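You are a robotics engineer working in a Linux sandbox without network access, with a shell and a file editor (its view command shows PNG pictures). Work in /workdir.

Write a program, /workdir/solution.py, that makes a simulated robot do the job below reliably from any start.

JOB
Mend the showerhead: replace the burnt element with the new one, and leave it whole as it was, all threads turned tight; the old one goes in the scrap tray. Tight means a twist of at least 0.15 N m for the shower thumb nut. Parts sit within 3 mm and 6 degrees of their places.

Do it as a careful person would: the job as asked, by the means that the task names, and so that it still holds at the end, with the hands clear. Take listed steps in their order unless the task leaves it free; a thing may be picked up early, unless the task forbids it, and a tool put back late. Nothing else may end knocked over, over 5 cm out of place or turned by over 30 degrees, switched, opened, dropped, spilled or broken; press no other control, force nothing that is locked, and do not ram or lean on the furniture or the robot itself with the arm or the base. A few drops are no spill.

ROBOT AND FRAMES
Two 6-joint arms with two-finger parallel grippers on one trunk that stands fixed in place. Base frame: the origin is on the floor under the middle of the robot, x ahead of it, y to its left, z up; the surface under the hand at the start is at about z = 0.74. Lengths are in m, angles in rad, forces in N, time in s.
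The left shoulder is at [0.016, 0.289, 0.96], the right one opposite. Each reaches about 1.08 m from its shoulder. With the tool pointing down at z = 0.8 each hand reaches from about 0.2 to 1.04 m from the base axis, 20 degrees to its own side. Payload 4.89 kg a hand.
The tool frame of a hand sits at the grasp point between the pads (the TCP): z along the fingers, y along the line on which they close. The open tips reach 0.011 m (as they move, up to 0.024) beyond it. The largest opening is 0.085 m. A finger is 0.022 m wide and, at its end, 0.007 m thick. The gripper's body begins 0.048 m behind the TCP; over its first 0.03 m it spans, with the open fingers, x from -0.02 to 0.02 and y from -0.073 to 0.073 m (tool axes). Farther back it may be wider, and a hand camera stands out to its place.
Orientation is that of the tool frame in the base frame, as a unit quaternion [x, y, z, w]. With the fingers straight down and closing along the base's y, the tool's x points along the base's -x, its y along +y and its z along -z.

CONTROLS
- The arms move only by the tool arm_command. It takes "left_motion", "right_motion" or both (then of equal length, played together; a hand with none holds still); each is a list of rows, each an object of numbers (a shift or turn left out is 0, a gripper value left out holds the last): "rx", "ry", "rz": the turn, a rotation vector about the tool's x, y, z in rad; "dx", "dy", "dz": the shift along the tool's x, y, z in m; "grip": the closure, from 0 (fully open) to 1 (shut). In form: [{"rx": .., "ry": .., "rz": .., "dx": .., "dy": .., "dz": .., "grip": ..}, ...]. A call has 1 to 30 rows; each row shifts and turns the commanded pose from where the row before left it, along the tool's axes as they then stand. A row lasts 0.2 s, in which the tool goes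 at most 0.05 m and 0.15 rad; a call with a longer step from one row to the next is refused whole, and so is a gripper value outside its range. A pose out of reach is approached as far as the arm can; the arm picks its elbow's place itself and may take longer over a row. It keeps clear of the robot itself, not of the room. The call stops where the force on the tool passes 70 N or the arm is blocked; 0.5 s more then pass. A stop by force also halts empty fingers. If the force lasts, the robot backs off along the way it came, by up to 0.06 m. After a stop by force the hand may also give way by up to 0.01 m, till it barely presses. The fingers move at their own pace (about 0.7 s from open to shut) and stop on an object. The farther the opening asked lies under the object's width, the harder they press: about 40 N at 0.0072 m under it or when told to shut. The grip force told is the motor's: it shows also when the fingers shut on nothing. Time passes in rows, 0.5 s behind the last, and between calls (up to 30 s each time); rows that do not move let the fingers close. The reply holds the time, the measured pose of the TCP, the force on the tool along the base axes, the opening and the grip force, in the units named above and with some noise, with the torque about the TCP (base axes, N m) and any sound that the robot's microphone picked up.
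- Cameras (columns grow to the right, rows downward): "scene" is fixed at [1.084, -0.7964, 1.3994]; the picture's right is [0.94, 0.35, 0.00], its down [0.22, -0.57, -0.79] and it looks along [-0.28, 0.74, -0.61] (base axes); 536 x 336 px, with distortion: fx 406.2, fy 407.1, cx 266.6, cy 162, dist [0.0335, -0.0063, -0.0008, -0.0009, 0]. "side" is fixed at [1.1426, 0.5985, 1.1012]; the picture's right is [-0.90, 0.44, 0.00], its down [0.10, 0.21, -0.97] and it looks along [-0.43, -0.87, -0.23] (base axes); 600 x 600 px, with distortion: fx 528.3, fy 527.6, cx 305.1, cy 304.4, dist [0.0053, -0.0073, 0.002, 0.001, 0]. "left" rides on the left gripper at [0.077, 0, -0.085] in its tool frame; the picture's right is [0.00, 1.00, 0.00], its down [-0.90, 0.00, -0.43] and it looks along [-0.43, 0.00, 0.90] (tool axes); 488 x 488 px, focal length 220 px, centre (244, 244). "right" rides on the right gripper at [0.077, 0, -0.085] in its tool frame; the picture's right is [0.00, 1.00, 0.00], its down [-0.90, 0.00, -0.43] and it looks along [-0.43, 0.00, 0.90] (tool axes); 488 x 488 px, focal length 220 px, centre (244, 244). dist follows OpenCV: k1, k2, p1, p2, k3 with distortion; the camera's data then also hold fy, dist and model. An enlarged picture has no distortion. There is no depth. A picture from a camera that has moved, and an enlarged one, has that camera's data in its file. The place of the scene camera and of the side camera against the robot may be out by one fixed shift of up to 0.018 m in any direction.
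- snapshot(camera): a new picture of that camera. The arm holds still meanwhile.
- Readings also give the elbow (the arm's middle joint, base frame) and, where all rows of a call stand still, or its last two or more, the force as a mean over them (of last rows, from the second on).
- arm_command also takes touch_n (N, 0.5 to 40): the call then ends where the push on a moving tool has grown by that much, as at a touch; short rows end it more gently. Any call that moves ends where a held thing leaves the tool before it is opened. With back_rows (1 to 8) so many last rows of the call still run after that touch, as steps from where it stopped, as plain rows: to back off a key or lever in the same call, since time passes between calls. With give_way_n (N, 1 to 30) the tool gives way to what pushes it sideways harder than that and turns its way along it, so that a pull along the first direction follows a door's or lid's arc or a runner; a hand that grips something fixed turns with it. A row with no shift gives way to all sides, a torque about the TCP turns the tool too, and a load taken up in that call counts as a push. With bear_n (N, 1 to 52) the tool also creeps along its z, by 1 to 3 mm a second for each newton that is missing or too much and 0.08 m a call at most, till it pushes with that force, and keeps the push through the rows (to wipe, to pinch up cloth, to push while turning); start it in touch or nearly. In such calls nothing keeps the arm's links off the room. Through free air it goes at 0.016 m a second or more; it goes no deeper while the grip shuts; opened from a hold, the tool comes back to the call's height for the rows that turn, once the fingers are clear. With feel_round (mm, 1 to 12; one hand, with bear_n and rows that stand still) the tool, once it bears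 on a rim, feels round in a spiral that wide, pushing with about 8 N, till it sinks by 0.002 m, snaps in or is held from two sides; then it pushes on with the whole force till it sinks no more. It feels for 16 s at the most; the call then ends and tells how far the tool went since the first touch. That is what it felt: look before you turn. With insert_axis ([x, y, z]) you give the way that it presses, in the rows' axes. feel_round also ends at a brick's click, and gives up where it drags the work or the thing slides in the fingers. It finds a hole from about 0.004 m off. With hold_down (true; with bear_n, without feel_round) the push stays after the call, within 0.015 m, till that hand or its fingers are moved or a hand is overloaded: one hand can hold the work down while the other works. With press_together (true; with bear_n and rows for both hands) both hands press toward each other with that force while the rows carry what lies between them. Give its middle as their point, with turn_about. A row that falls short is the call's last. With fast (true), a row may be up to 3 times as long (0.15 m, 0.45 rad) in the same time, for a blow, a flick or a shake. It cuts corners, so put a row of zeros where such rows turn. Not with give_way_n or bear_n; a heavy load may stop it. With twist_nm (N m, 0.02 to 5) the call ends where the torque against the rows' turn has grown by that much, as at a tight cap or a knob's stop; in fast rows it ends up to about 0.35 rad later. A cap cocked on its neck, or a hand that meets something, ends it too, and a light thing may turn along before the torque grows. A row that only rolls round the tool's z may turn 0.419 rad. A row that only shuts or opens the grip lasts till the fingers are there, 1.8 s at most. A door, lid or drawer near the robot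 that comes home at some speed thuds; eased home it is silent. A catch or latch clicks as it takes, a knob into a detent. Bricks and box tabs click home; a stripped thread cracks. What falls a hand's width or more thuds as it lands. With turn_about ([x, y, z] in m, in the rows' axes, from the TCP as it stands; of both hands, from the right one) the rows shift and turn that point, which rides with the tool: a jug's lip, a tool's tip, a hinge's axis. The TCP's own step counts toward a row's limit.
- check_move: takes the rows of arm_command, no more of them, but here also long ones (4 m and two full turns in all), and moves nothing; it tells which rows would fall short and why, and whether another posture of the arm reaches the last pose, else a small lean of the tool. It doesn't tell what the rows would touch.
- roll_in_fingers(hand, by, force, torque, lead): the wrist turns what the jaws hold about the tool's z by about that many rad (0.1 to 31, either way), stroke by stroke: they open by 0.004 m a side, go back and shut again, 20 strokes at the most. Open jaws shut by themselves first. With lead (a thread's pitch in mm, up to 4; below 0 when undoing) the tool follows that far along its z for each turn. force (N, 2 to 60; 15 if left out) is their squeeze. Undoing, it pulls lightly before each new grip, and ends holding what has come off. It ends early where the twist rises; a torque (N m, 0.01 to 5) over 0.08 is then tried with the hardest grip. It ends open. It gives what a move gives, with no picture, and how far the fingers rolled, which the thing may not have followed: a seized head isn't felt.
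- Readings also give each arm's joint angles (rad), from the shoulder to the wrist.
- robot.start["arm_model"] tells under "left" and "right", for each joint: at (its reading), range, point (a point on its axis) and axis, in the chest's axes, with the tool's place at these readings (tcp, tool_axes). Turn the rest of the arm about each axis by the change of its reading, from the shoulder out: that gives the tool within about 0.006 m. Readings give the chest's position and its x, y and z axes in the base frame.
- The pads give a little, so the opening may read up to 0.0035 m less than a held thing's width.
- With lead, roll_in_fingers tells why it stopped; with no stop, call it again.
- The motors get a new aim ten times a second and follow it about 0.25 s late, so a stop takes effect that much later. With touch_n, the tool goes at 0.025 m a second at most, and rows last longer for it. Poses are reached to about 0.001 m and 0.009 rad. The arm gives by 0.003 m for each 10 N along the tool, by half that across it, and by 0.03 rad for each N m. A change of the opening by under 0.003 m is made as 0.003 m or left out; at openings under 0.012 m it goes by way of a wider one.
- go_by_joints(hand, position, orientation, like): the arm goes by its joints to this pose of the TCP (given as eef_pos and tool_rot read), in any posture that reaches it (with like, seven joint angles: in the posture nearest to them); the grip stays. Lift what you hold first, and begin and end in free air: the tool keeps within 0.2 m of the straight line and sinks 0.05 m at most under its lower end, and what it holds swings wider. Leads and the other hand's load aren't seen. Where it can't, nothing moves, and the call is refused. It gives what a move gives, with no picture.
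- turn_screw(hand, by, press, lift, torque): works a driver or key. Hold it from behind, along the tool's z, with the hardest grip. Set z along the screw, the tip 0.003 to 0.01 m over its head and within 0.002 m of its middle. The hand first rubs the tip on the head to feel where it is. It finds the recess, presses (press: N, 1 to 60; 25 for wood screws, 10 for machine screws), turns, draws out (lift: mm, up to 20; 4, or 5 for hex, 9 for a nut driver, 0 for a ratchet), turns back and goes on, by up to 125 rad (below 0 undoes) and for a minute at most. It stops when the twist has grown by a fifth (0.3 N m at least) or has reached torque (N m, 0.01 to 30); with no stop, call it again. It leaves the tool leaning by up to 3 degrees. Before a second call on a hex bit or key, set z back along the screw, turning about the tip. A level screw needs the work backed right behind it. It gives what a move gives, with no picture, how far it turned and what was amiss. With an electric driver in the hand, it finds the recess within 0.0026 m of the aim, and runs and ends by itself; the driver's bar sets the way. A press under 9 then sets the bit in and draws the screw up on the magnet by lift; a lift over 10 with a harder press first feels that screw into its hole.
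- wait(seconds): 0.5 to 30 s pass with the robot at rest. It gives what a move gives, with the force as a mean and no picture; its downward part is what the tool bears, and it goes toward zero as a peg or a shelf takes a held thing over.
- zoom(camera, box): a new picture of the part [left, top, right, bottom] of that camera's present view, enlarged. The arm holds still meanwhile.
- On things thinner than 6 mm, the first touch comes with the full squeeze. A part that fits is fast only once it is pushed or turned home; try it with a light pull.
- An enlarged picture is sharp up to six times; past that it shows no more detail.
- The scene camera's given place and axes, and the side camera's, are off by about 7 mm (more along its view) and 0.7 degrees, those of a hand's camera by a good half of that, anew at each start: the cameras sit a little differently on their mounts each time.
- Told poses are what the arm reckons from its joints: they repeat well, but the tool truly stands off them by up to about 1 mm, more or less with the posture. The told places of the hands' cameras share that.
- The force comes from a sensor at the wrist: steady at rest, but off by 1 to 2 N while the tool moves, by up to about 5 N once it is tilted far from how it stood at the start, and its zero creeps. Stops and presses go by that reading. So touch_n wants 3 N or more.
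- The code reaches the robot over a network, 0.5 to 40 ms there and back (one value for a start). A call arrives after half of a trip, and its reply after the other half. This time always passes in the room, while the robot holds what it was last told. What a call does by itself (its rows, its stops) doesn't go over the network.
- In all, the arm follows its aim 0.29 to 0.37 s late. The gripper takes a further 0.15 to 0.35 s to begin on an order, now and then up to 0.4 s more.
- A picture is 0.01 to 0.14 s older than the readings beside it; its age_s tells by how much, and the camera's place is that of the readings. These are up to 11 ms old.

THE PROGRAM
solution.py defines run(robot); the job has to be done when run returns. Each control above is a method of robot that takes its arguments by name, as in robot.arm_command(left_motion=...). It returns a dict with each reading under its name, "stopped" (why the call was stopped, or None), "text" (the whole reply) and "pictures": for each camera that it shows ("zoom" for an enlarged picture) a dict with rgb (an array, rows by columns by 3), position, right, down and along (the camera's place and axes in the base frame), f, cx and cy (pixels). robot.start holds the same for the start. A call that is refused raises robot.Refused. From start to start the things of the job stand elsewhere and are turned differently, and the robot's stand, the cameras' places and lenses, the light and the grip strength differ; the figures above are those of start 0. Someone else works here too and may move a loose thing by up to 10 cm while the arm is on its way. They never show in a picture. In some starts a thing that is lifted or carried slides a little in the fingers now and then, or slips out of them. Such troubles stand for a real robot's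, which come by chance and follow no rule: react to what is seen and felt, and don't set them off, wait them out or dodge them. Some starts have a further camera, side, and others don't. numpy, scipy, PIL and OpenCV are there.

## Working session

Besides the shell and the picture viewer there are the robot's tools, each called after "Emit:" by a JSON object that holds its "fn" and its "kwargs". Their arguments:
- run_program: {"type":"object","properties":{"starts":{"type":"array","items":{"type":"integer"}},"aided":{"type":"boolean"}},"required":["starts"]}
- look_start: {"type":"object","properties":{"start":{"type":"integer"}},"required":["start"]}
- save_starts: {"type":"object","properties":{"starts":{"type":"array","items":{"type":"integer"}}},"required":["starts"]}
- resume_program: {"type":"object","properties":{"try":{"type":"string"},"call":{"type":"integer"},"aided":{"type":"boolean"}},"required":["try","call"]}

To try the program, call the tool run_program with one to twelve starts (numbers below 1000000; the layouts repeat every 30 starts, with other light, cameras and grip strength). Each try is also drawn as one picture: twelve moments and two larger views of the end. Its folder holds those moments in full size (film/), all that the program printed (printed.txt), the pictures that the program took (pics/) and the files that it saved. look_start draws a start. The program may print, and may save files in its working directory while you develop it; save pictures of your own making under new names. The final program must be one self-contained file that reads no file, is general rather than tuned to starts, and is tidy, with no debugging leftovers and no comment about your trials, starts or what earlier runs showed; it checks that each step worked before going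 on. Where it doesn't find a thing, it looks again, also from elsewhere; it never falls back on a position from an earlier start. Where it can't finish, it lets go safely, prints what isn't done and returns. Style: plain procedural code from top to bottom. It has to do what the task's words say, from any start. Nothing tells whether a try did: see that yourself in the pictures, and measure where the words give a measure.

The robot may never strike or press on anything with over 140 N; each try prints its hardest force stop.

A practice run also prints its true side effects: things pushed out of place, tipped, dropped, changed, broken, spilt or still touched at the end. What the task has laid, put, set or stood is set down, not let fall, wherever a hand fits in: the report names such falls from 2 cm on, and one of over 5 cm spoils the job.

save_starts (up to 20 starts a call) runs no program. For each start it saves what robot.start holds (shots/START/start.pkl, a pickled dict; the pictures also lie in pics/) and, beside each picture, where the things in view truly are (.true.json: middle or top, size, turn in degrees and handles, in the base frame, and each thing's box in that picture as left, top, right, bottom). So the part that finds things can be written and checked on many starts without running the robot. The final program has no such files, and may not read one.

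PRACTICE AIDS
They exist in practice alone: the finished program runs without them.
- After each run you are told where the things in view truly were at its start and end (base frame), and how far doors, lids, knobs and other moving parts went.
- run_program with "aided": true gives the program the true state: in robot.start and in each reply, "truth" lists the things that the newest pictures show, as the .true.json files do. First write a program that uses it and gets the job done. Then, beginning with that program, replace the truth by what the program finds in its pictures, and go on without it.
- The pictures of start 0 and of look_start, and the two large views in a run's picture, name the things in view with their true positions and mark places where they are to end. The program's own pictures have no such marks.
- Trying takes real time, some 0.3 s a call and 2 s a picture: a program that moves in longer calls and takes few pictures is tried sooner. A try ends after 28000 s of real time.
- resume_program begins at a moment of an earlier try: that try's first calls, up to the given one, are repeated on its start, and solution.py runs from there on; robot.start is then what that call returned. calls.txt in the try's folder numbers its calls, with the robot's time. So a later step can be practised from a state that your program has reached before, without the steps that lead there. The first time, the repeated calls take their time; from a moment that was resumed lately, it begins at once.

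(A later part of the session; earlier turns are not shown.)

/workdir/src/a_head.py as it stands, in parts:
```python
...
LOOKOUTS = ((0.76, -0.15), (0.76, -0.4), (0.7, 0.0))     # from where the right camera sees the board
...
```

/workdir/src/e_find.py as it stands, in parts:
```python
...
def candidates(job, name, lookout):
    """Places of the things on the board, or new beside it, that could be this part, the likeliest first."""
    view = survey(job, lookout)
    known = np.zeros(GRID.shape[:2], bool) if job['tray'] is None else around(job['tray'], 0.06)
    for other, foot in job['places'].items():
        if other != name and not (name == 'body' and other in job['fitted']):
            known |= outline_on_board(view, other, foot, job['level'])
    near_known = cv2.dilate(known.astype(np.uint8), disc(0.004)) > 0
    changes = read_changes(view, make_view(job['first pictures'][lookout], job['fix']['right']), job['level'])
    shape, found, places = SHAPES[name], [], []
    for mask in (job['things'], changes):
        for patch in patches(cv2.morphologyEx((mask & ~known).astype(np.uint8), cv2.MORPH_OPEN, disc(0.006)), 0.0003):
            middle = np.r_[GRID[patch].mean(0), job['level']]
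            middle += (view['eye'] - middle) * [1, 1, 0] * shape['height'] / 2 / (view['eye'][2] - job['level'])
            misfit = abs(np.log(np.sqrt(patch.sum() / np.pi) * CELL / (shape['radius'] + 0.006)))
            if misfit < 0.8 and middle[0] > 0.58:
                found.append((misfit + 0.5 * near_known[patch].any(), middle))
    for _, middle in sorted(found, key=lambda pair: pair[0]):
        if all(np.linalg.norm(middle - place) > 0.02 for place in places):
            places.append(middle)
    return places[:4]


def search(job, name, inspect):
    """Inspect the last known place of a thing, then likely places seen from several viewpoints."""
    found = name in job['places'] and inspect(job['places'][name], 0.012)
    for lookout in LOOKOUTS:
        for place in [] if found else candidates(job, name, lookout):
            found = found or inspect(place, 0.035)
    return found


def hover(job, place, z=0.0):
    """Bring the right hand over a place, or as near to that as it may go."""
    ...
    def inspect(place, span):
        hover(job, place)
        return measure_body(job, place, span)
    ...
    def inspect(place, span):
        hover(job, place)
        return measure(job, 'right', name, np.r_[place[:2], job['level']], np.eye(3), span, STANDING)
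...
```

View /workdir/m.png

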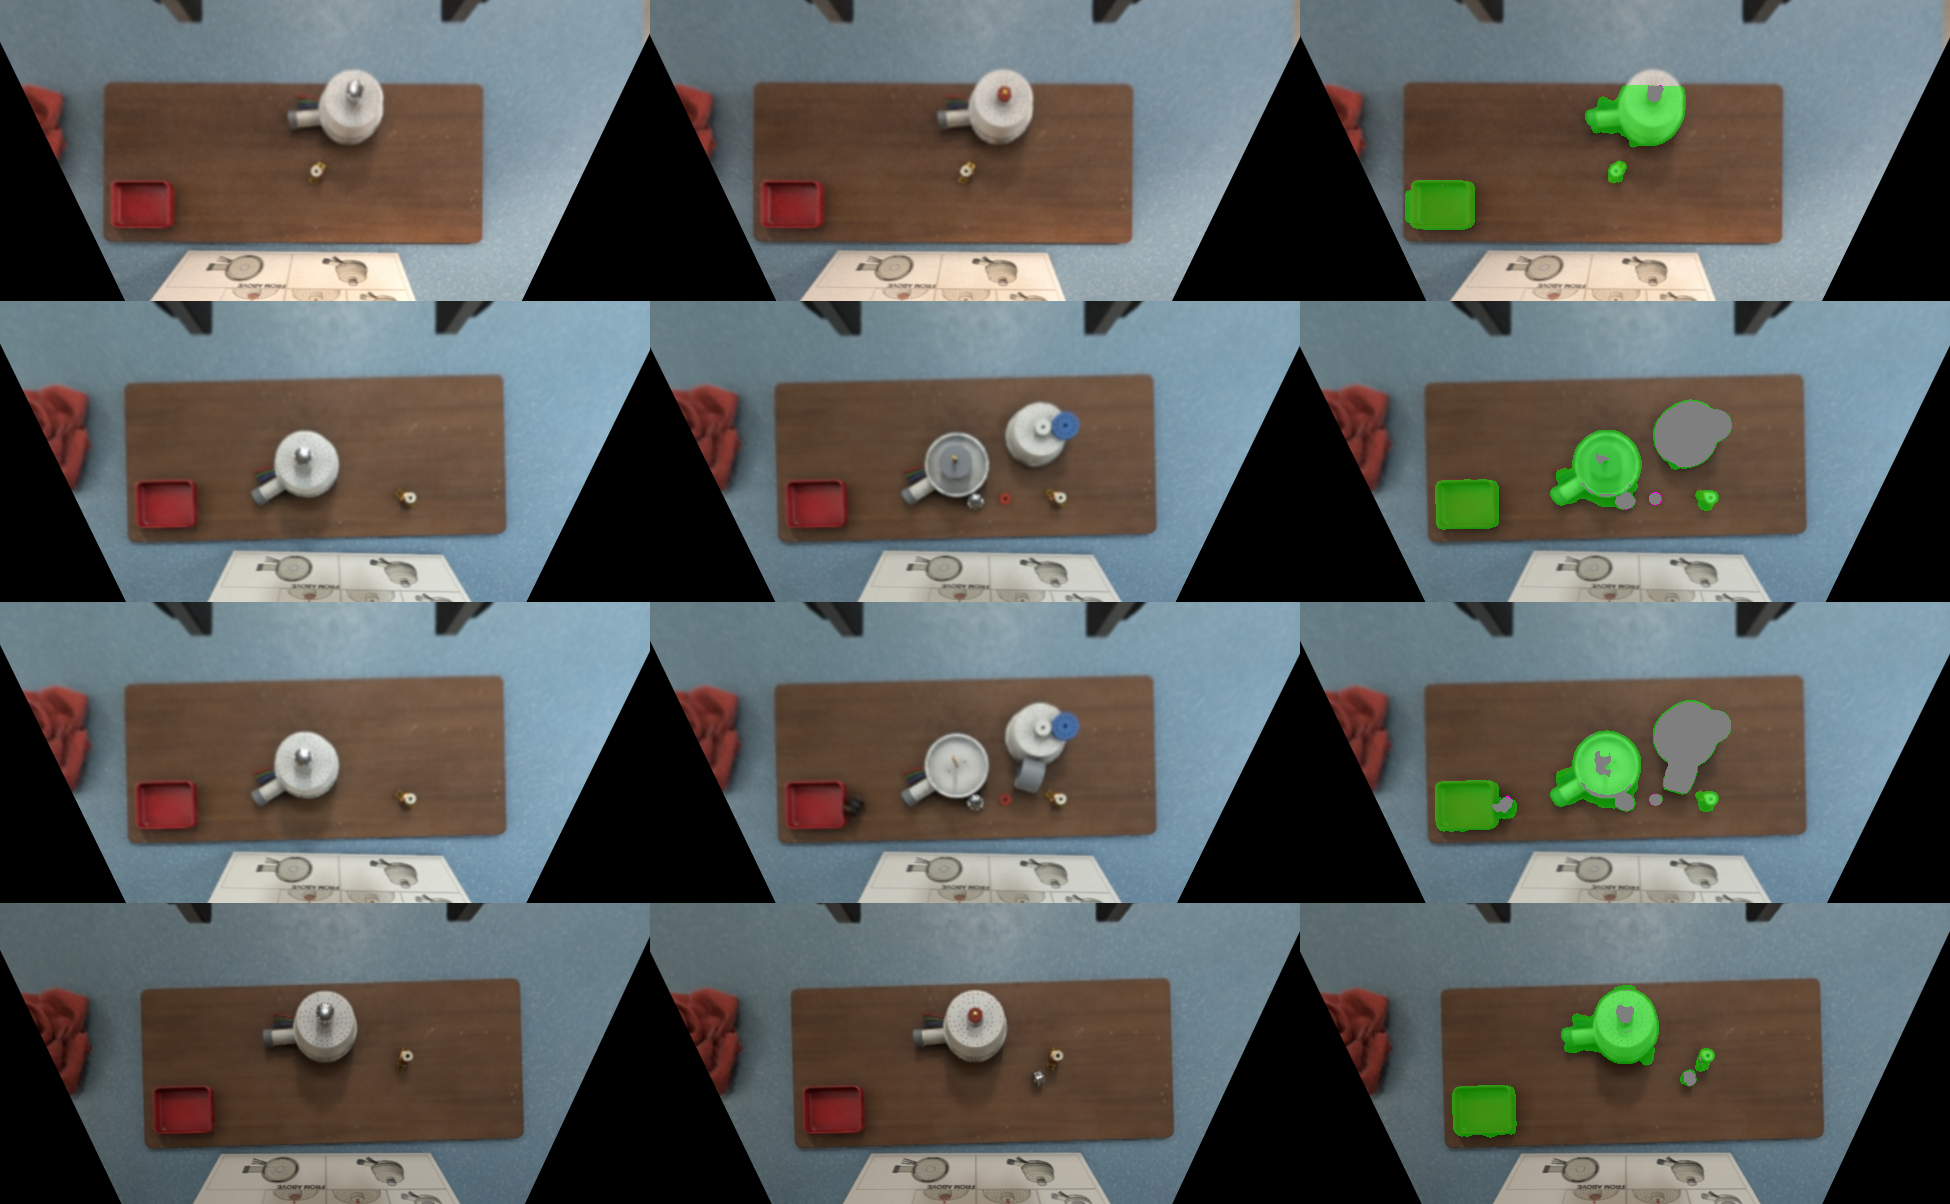

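```bash
cd /workdir; export PYTHONPATH=$PYTHONPATH:/workdir:/workdir/dev; python3 - <<'EOF'
p='src/e_find.py'; s=open(p).read()
s=s.replace("found.append((misfit + 0.5 * near_known[patch].any(), middle))","found.append((misfit + 0.5 * near_known[patch].any() - 0.5 * changes[patch].any(), middle))")
s=s.replace("""    found = name in job['places'] and inspect(job['places'][name], 0.012)
    for lookout in LOOKOUTS:
        for place in [] if found else candidates(job, name, lookout):
            found = found or inspect(place, 0.035)
    return found
""","""    found = name in job['places'] and inspect(job['places'][name], 0.012)
    for lookout in () if found else LOOKOUTS:
        for place in candidates(job, name, lookout):
            found = inspect(place, 0.035)
            if found:
                return found
    return found
""")
open(p,'w').write(s)
EOF
python3 dev/t_cand.py; dev/build.sh dev; cat dev/x_drop2.py
```

```text
start61:135 rose 5 [0.088] from rod 0.001
start62:226 burnt element 0 [0.075 0.01  0.296] from rod 0.092
start63:95 nut 90 [0.685 0.48 ] from rod 0.436
start64:205 chamber 22 [0.086 0.338] from rod 0.004
start69:188 spreader 0 [0.046 0.295 0.532] from rod 0.203
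start71:196 chamber 21 [0.159 0.092 0.355] from rod 0.004
start73:196 chamber 18 [0.09  0.384] from rod 0.001
start74:132 rose 15 [0.069 0.069] from rod 0.002
74 [ 0  1 17 49  7]
30 EEEEEEEEF 31 EEEEEE-EEE-EEE-E 33 EEEEEEEEEE 35 EEEEEEEEFF-FF-FF-F 38 EEEEEEEEF 41 EEEEEEEEFFF-FF-FF-F 43 EEEEEEEEF 44 EEEEEEEEFF 45 EEEEEEEEFFF 46 EEEEEEEEFF 47 EEEEEEEEF 48 EEEEEEEEF 1396 solution.py

# forced drops, photographed from above and from three sides
def _run(robot):
    job = begin(robot); seed = int(abs(robot.start['pictures']['right']['rgb'].astype(int).sum())); rng = np.random.default_rng(seed)
    attempt(job, calibrate); attempt(job, find_tray)
    mode = ['rose', 'spreader', 'chamber', 'none'][int(robot.start['right_eef_pos'][0] * 1e4) % 4]
    _print('mode', mode)
    def photos(name):
        move(job, 'right', 0.085); move(job, 'right', shifted(job['aim']['right'], z=0.04))
        survey(job); t = _TRUE.get(_NAMES[name]); _FITS[-1]['tag'] = ('survey', name)
        if not t: _print(name, 'not in view'); return None
        c = np.array(t['centre']); guess = c + np.r_[rng.normal(0, .005, 2), 0]
        def go(cam, z):
            p = cam[:2] - [0, .077]; k = min(REACH / span_from('right', p), 1); p = BASES['right'] + (p - BASES['right']) * k
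            travel(job, 'right', np.maximum(p, [.64, -9]), z=z)
        go(guess, job['level'] + .21); look_at(job, 'right', guess, SHAPES[name]['radius'] * 1.25 + .03); _FITS[-1]['tag'] = ('above', name); n = _J['n']
        flat = t['tilt'] < 3 and t['foot_top_z'][0] < .75 and t['foot_top_z'][0] > .745
        if not flat:
            for d in ((.09, 0), (0, .09), (-.09, 0)):
                go(c + [*d, 0], max(job['level'] + .155, t['foot_top_z'][1] + .05)); look_at(job, 'right', c, SHAPES[name]['radius'] * 1.25 + .015); _FITS[-1]['tag'] = ('side', name)
        _print(name, 'c%d' % n, 'at %s z %s tilt %s' % ((c[:2] - job['places']['body'][:2]) * 1e3, t['foot_top_z'], t['tilt']))
        return dict(t, flat=flat, foot=np.r_[c[:2], t['foot_top_z'][0]], seated=t['tilt'] < 2 and np.linalg.norm(c[:2] - job['places']['body'][:2]) < .004 and abs(t['foot_top_z'][0] - seat_of(job, name)[2]) < .002)
    def drop(name, place, lean):
        travel(job, 'right', place, lean=lean, z=clear_height(job) + .01 * (lean > 0))
        job['held'] = None
        move(job, 'right', opening_for(name)); move(job, 'right', np.r_[job['aim']['right'][:2], job['aim']['right'][2] + .02, SIDEWAYS, 0])
    def one(job, name):
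        spot = free_spot(job, name); body = job['places']['body']
        if name == 'nut': find_on_rod(job, name); undo_nut(job)
        else:
            found = find_on_rod(job, name)
            if not found: return
            grasp(job, 'right', name, *found, spot)
        if name == mode:
            for k in range(5):
                move(job, 'right', shifted(job['aim']['right'], z=rng.uniform(.045, .08)), step=.015); move(job, 'right', shifted(job['aim']['right'], *rng.normal(0, .002 + .001 * k, 2)))
                job['held'] = None; move(job, 'right', opening_for(name)); t = photos(name)
                if not t or not t['seated']: break
                grasp(job, 'right', name, seat_of(job, name), np.eye(3), None)
            job['stop'] = not t or np.linalg.norm(t['foot'][:2] - body[:2]) < .07
            job['fitted'].remove(name); return
        lift(job)
        if name == 'rose' and mode != 'none': set_down(job, spot); return
        for k in range(2):
            u = rng.uniform(.55, 1) if k == 0 else 1
            drop(name, body + (spot - body) * u, rng.uniform(0, .35) if k == 0 else rng.uniform(.5, .85))
            t = photos(name)
            if not t: return
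            job['places'][name] = t['foot']
            if not t['flat'] or k == 1 or span_from('right', t['foot']) > REACH or name == 'washer': return
            grasp(job, 'right', name, t['foot'], np.eye(3), t['foot'], (SIDEWAYS, 0.0)); lift(job)
    for name in ['nut', 'washer', 'rose', 'spreader', 'chamber', 'burnt element']:
        try: one(job, name)
        except Trouble as e: print('trouble', e); put_back(job)
        if job.get('stop'): break
    if not job.get('stop'):
        name = 'new element'
        foot, axes = within_reach(job, name); grasp(job, 'right', name, foot, axes, foot); lift(job); drop(name, foot, rng.uniform(0, .4)); photos(name)
```

Emit:
{"fn": "run_program", "kwargs": {"starts": [31,35,41,2], "aided": true}}

```text
start 31: the program ran to its end; ended at 486 s after 336 calls; force stops 0; side effects: none; picture: runs/022_start31/film.png
truly, at the start (base frame, m): showerhead body middle [0.867, -0.155, 0.802], turned 110.0 degrees; new element middle [0.648, -0.348, 0.764], turned -20.0 degrees; spray rose middle [0.88, -0.19, 0.814], turned 110.0 degrees; red sealing washer middle [0.88, -0.19, 0.848], turned 110.0 degrees; shower thumb nut middle [0.88, -0.19, 0.859], turned 110.0 degrees; shower scrap top [0.695, 0.154, 0.752], turned 89.0 degrees; showerhead leaflet middle [0.503, -0.15, 0.873], turned 90.0 degrees; scrap tray middle [0.695, 0.154, 0.759], turned 89.0 degrees
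truly, at the end (base frame, m): showerhead body middle [0.868, -0.155, 0.802], turned 110.0 degrees; new element middle [0.649, -0.345, 0.764], turned -90.0 degrees; heating chamber middle [0.712, -0.212, 0.768], turned 108.0 degrees; water spreader middle [0.75, -0.048, 0.752], turned 111.0 degrees; spray rose middle [0.776, -0.346, 0.78], turned 112.0 degrees; red sealing washer middle [0.69, -0.435, 0.75], turned 113.0 degrees; shower thumb nut middle [0.844, -0.458, 0.756], turned -21.0 degrees; burnt element middle [0.682, -0.114, 0.764], turned 111.0 degrees; shower scrap top [0.695, 0.154, 0.752], turned 89.0 degrees; showerhead leaflet middle [0.503, -0.15, 0.873], turned 90.0 degrees
[296] trouble: the new element has tilted in the fingers
[337] trouble: the new element has tilted in the fingers
[383] trouble: the new element has tilted in the fingers
[428] trouble: the new element has tilted in the fingers
[468] trouble: the new element has tilted in the fingers
[486] not done: fit the new element; fit the chamber; fit the spreader; fit the rose; fit the washer; fit the nut; tighten the nut; check that it is whole; scrap the burnt element
end at 486.1 calls 336

start 35: the program ran to its end; ended at 728 s after 477 calls; force stops 0; side effects: none; picture: runs/022_start35/film.png
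truly, at the start (base frame, m): showerhead body middle [0.768, -0.227, 0.802], turned 117.0 degrees; new element middle [0.713, -0.388, 0.764], turned -58.0 degrees; spray rose middle [0.785, -0.26, 0.814], turned 117.0 degrees; red sealing washer middle [0.785, -0.26, 0.848], turned 117.0 degrees; shower thumb nut middle [0.785, -0.26, 0.859], turned 117.0 degrees; shower scrap top [0.737, 0.055, 0.752], turned 91.0 degrees; scrap tray middle [0.737, 0.055, 0.759], turned 91.0 degrees; showerhead leaflet middle [0.547, -0.217, 0.873], turned 91.0 degrees; repair board middle [0.824, -0.235, 0.744], turned 91.0 degrees
truly, at the end (base frame, m): showerhead body middle [0.772, -0.227, 0.802], turned 116.0 degrees; new element middle [0.789, -0.26, 0.794], turned -65.0 degrees; spray rose middle [0.788, -0.26, 0.814], turned 112.0 degrees; red sealing washer middle [0.788, -0.26, 0.848], turned 126.0 degrees; shower thumb nut middle [0.788, -0.26, 0.859], turned -110.0 degrees; burnt element middle [0.736, 0.055, 0.768], turned 113.0 degrees; shower scrap top [0.737, 0.055, 0.752], turned 90.0 degrees; showerhead leaflet middle [0.547, -0.217, 0.873], turned 91.0 degrees
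[407] trouble: the rose is not between the fingers
[430] trouble: the rose is not between the fingers
end at 728.5 calls 477

start 41: the program ran to its end; ended at 659 s after 422 calls; force stops 0; side effects: none; picture: runs/022_start41/film.png
truly, at the start (base frame, m): showerhead body middle [0.832, -0.113, 0.802], turned 95.0 degrees; new element middle [0.786, -0.303, 0.764], turned -17.0 degrees; spray rose middle [0.835, -0.149, 0.814], turned 95.0 degrees; red sealing washer middle [0.835, -0.149, 0.848], turned 95.0 degrees; shower thumb nut middle [0.835, -0.149, 0.859], turned 95.0 degrees; shower scrap top [0.688, 0.125, 0.752], turned 91.0 degrees; scrap tray middle [0.688, 0.125, 0.759], turned 91.0 degrees; showerhead leaflet middle [0.503, -0.15, 0.873], turned 90.0 degrees; repair board middle [0.78, -0.163, 0.744], turned 91.0 degrees
truly, at the end (base frame, m): showerhead body middle [0.833, -0.113, 0.802], turned 95.0 degrees; new element middle [0.837, -0.149, 0.794], turned -86.0 degrees; spray rose middle [0.837, -0.15, 0.814], turned 95.0 degrees; red sealing washer middle [0.836, -0.15, 0.848], turned 97.0 degrees; shower thumb nut middle [0.837, -0.15, 0.859], turned -125.0 degrees; burnt element middle [0.688, 0.125, 0.768], turned 89.0 degrees; shower scrap top [0.688, 0.125, 0.752], turned 91.0 degrees; showerhead leaflet middle [0.503, -0.15, 0.873], turned 90.0 degrees
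end at 658.9 calls 422

start 2: the program ran to its end; ended at 1074 s after 632 calls; force stops 0; side effects: none; picture: runs/022_start2/film.png
truly, at the start (base frame, m): showerhead body middle [0.769, -0.102, 0.802], turned 76.0 degrees; new element middle [0.745, -0.263, 0.764], turned 64.0 degrees; spray rose middle [0.76, -0.138, 0.814], turned 76.0 degrees; red sealing washer middle [0.76, -0.138, 0.848], turned 76.0 degrees; shower thumb nut middle [0.76, -0.138, 0.859], turned 76.0 degrees; shower scrap top [0.704, 0.242, 0.752], turned 90.0 degrees; showerhead leaflet middle [0.501, -0.075, 0.873], turned 91.0 degrees; scrap tray middle [0.704, 0.242, 0.759], turned 90.0 degrees; repair board middle [0.787, -0.049, 0.744], turned 90.0 degrees
truly, at the end (base frame, m): showerhead body middle [0.769, -0.102, 0.802], turned 76.0 degrees; new element middle [0.748, -0.276, 0.766], turned 69.0 degrees; heating chamber middle [0.708, 0.041, 0.768], turned 76.0 degrees; water spreader middle [0.684, -0.35, 0.752], turned 75.0 degrees; spray rose middle [0.799, -0.326, 0.78], turned 75.0 degrees; red sealing washer middle [0.884, -0.228, 0.75], turned 75.0 degrees; shower thumb nut middle [0.669, -0.246, 0.756], turned -61.0 degrees; burnt element middle [0.676, -0.034, 0.764], turned 61.0 degrees; shower scrap top [0.705, 0.242, 0.752], turned 90.0 degrees
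[308] trouble: the new element is not between the fingers
[490] trouble: the fingers met something on their way to the new element
[680] trouble: the fingers met something on their way to the new element
[867] trouble: the fingers met something on their way to the new element
[1065] trouble: the fingers met something on their way to the new element
[1074] not done: fit the new element; fit the chamber; fit the spreader; fit the rose; fit the washer; fit the nut; tighten the nut; check that it is whole; scrap the burnt element
end at 1073.6 calls 632
```

```bash
cd /workdir; awk '$1>250 && $1<340' runs/022_start31/log.txt | cut -c1-220
```

```text
 251.6 c175 arm 7 r [ 881.4 -189.4  911.8] [-98.1   0.2] F [ 0.3  0.4 -1.2] Mz -0.02 gap 0.022 f 38.5
 253.5 c176 arm 6 r [ 681.6 -114.2  911.4] [-90.   0.] F [0.4 0.2 0. ] Mz -0.01 gap 0.022 f 39.0
 254.3 c177 go_ 0 r [ 681.8 -114.5  911.4] [-90.   0.] F [ 0.4  0.1 -0.1] Mz -0.01 gap 0.022 f 38.3
 255.5 c178 arm 3 r [ 682.4 -114.3  805.9] [-90.   0.] F [-0.1 -0.1  0.3] Mz 0.01 gap 0.0216 f 39.2
 257.7 c179 arm 9 touch_n r [ 682.3 -114.1  787.7] [-90.   0.] F [-0.1 -0.1  0.5] Mz 0.02 gap 0.0216 f 38.8 stopped in row 8 (right hand): the force on the tool changed by as much as was asked; the commanded pose now lie
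 258.8 c180 arm 3 touch_n r [ 682.3 -114.1  787.7] [-90.   0.] F [-0.3  0.2  0.9] Mz 0.02 gap 0.0216 f 38.9 stopped in row 3 (right hand): the force on the tool changed by as much as was asked; the commanded pose now lie
 260.1 c181 arm 1 r [ 682.3 -114.1  787.7] [-90.   0.] F [ 0.   0.2 -0.1] Mz 0.01 gap 0.0416 f 0.1
 261.3 c182 arm 3 r [ 681.4 -114.2  902.7] [-90.    0.2] F [ 0.  -0.2 -0.3] Mz -0.02 gap 0.0416 f 0.0
 262.1 c183 go_ 0 r [ 682.2 -113.3  902.7] [-90.   0.] F [-0.5  0.1 -0.2] Mz -0.02 gap 0.0416 f 0.0
 262.1 c184   fit burnt element q 0.70 [ 682.4 -114.3  747.7] moved [ 0.1 -0.5  0. ] yaw -67.8 tilt 0.0 err [ 0.4 -0.3 -0.3] yaw 111 tilt 0 t 0.5
 262.1 ## done: take off the burnt element
 265.7 c185 arm 12 r [ 759.7 -150.3 1156.4] [-0.2  0.1] F [-0.2  0.6 -0.8] Mz -0.02 gap 0.0416 f 0.0
 266.5 c186 go_ 0 r [ 760.5 -150.2 1157.8] [-0.1  0. ] F [-0.1  0.5 -0.7] Mz -0.02 gap 0.0416 f 0.0
 270.1 c188 arm 12 r [ 640.9 -347.4  902.9] [-90.1   0.2] F [-0.2  0.4  0.1] Mz 0.0 gap 0.0416 f 0.0
 270.9 c189 go_ 0 r [ 641.1 -347.2  903. ] [-90.    0.1] F [-0.1  0.2 -0.1] Mz -0.01 gap 0.0416 f 0.0
 270.9 c190   fit new element q 0.65 [ 648.5 -347.2  747.7] moved [ 7.3 -0.4  0. ] yaw -20.1 tilt 0.0 err [ 0.5  0.8 -0.3] yaw -20 tilt 0 t 0.6
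 272.4 c191 arm 1 r [ 641.1 -347.2  903. ] [-89.9   0.2] F [-0.2  0.3  0. ] Mz -0.01 gap 0.0416 f 0.1
 274.4 c192 arm 7 r [ 649.6 -347.5  915.6] [-50.2  14.3] F [-0.4 -0.1  0.2] Mz -0.03 gap 0.0416 f 0.1
 275.1 c193 go_ 0 r [ 649.6 -347.6  915.4] [-50.3  14.4] F [ 0.  -0.1  0.1] Mz -0.02 gap 0.0416 f 0.2
 276.4 c194 arm 3 r [ 649.6 -348.4  813.5] [-50.3  14.4] F [0.1 0.  0.1] Mz -0.01 gap 0.0416 f 0.0
 277.9 c195 arm 5 touch_n r [ 649.3 -348.6  789.8] [-50.3  14.4] F [0.  0.1 0.3] Mz -0.02 gap 0.0416 f 0.1
 279.3 c196 arm 1 r [ 649.3 -348.6  789.8] [-50.3  14.4] F [-0.2  0.2  0.5] Mz -0.02 gap 0.0224 f 39.2
 281.9 c197 arm 10 r [ 649.4 -348.8  927.6] [-50.3  14.4] F [-0.2  0.  -0.6] Mz -0.03 gap 0.0224 f 38.8
 282.9 c198 arm 2 r [ 676.1 -380.9  927.9] [-50.3  -0. ] F [ 0.3 -0.1 -0.5] Mz -0.01 gap 0.0224 f 38.8
 285.7 c199 arm 6 r [ 881.2 -264.3  915.7] [-90.2   0.1] F [-0.1  0.  -0.4] Mz -0.01 gap 0.0224 f 39.0
 287.3 c200 go_ 0 r [ 881.2 -264.3  915.4] [-90.2   0.1] F [ 0.  -0.3  0.1] Mz -0.02 gap 0.0224 f 39.3
 287.3 c201   fit new element q 0.76 [ 879.8 -273.7  875. ] moved [-1.3 -0.5  0.8] yaw -65.0 tilt 14.5 err [-1.2 -4.7  7. ] yaw -60 tilt 14 t 2.6
 287.3 c202   fit body q 0.83 [ 881.2 -189.3  747.7] moved [ 0.3 -0.3 -0. ] yaw -69.8 tilt 0.0  t 0.3
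 291.4 c203 arm 3 r [ 883.4 -179.6  914.9] [-94.6  -0.1] F [-0.6  0.  -0.6] Mz -0.02 gap 0.0224 f 38.7
 292.2 c204 go_ 0 r [ 883.4 -179.8  915.2] [-94.6   0. ] F [-0.4 -0.2 -0.4] Mz -0.02 gap 0.0224 f 38.4
 292.2 c205   fit new element q 0.70 [ 882.5 -189.2  873.8] moved [ 1.2 -0.1 -1. ] yaw -64.7 tilt 13.6 err [-0.5 -4.2  5.8] yaw -65 tilt 14 t 2.1
 295.1 c206 arm 1 r [ 883.6 -179.5  916.1] [-99.7   0.1] F [ 0.  -0.2 -0.5] Mz -0.01 gap 0.0224 f 38.6
 295.9 c207 go_ 0 r [ 883.6 -179.5  916.1] [-99.7   0.1] F [ 0.   0.  -0.5] Mz -0.01 gap 0.0224 f 38.5
 295.9 c208   fit new element q 0.83 [ 881.9 -188.9  874.9] moved [ 0.1 -0.1  0.2] yaw -69.9 tilt 13.5 err [-1.1 -3.9  5.9] yaw -70 tilt 14 t 2.2
 295.9 ## trouble: the new element has tilted in the fingers
 300.7 c209 arm 10 r [ 648.5 -348.2  927.4] [-59.9  13.5] F [ 0.  -0.3 -0.6] Mz -0.02 gap 0.0224 f 38.9
 301.5 c210 go_ 0 r [ 648.9 -347.9  927.3] [-59.9  13.5] F [ 0.2 -0.6 -0.9] Mz -0.02 gap 0.0224 f 39.0
 302.7 c211 arm 3 r [ 648.5 -347.5  814.9] [-60.   13.4] F [-0.4 -0.4 -0.6] Mz -0.03 gap 0.0224 f 39.0
 305.6 c212 arm 12 touch_n r [ 648.2 -347.7  789.7] [-59.9  13.5] F [-0.2  0.   0. ] Mz 0.01 gap 0.022 f 38.9 stopped in row 12 (right hand): the force on the tool changed by as much as was asked; the commanded pose now 
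 306.6 c213 arm 3 touch_n r [ 648.4 -347.4  789.7] [-60.   13.4] F [-0.3  0.3  0. ] Mz 0.0 gap 0.0216 f 39.3 stopped in row 3 (right hand): the force on the tool changed by as much as was asked; the commanded pose now li
 308.0 c214 arm 1 r [ 648.4 -347.5  789.7] [-60.   13.4] F [ 0.1 -0.1 -0.8] Mz 0.0 gap 0.0416 f 0.0
 309.4 c215 arm 4 r [ 647.9 -347.4  913.7] [-60.   13.4] F [-0.4 -0.1 -1.1] Mz -0.05 gap 0.0416 f 0.1
 310.4 c216 arm 2 r [ 668.6 -381.7  914.8] [-60.    0.4] F [ 0.4 -0.1  0.1] Mz -0.01 gap 0.0416 f 0.0
 311.8 c217 arm 4 r [ 648.  -346.9  902.4] [-89.9  -0. ] F [-0.6  0.4 -0.6] Mz 0.0 gap 0.0416 f 0.0
 312.6 c218 go_ 0 r [ 647.8 -346.7  902.2] [-89.8  -0. ] F [-0.2  0.3 -0.4] Mz -0.01 gap 0.0416 f 0.1
 312.6 c219   fit new element q 0.69 [ 648.  -345.9  747.7] moved [-0.3  1.2  0. ] yaw -36.0 tilt 0.0 err [ 0.   0.1 -0.3] yaw -36 tilt 0 t 0.5
 313.9 c220 arm 1 r [ 647.8 -346.7  902.2] [-89.8  -0. ] F [-0.4  0.2 -0.2] Mz -0.01 gap 0.0416 f 0.1
 315.9 c221 arm 7 r [ 649.  -348.4  924.1] [-66.   25.5] F [ 0.2 -0.3 -0.1] Mz -0.04 gap 0.0416 f 0.0
 316.7 c222 go_ 0 r [ 649.  -348.4  924. ] [-66.   25.6] F [ 0.2 -0.4 -0.4] Mz -0.03 gap 0.0416 f 0.0
 317.9 c223 arm 3 r [ 649.3 -348.1  817.9] [-66.   25.8] F [ 0.2 -0.6 -0.2] Mz -0.01 gap 0.0416 f 0.0
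 319.7 c224 arm 6 touch_n r [ 649.3 -348.2  790.1] [-66.   25.6] F [ 0.2 -0.5  0.1] Mz -0.02 gap 0.0416 f 0.0
 321.7 c225 arm 1 r [ 648.5 -347.8  790.3] [-66.   25.6] F [-0.1 -0.8  0.4] Mz -0.03 gap 0.022 f 39.0
 324.3 c226 arm 10 r [ 649.1 -348.1  937.8] [-66.   25.6] F [ 0.1 -0.2 -1.1] Mz -0.05 gap 0.022 f 38.7
 325.7 c227 arm 4 r [ 679.6 -416.1  938.1] [-66.    0.2] F [-0.1  0.5 -0.9] Mz -0.01 gap 0.022 f 38.4
 327.8 c228 arm 7 r [ 880.9 -263.6  916.3] [-90.   -0.1] F [-0.2  0.3 -0.4] Mz -0.02 gap 0.022 f 38.1
 328.6 c229 go_ 0 r [ 880.7 -264.   916.5] [-90.2  -0.2] F [-0.5  0.2 -0.5] Mz -0.01 gap 0.022 f 38.8
 328.6 c230   fit new element q 0.78 [ 881.  -278.9  879.3] moved [0.3 2.  1.9] yaw -59.6 tilt 25.6 err [ 0.  -5.9 13.3] yaw -59 tilt 26 t 2.2
 328.6 c231   fit body q 0.86 [ 881.1 -189.1  747.7] moved [-0.1  0.3  0. ] yaw -69.6 tilt 0.0  t 0.3
 332.4 c232 arm 3 r [ 882.9 -174.5  913.4] [-99.8  -0.2] F [-0.6 -0.3 -0.6] Mz -0.01 gap 0.022 f 38.8
 333.2 c233 go_ 0 r [ 883.  -174.5  914.1] [-99.8  -0.1] F [-0.4  0.  -1.2] Mz -0.01 gap 0.022 f 38.3
 333.2 c234   fit new element q 0.71 [ 880.4 -190.7  876.1] moved [-0.5 -1.6 -0.8] yaw -68.6 tilt 25.3 err [-0.6 -6.7 12.1] yaw -69 tilt 26 t 2.1
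 336.1 c235 arm 1 r [ 883.9 -172.9  914.8] [-100.9   -0.1] F [-0.6 -0.1 -1.1] Mz 0.0 gap 0.022 f 39.1
 336.9 c236 go_ 0 r [ 883.9 -172.9  915. ] [-100.9   -0.1] F [-0.6 -0.1 -1. ] Mz -0.01 gap 0.022 f 38.5
 336.9 c237   fit new element q 0.78 [ 880.9 -189.   877.3] moved [-0.   0.1  0.3] yaw -70.2 tilt 25.4 err [-1.1 -7.  12.3] yaw -70 tilt 26 t 2.4
 336.9 ## trouble: the new element has tilted in the fingers
```

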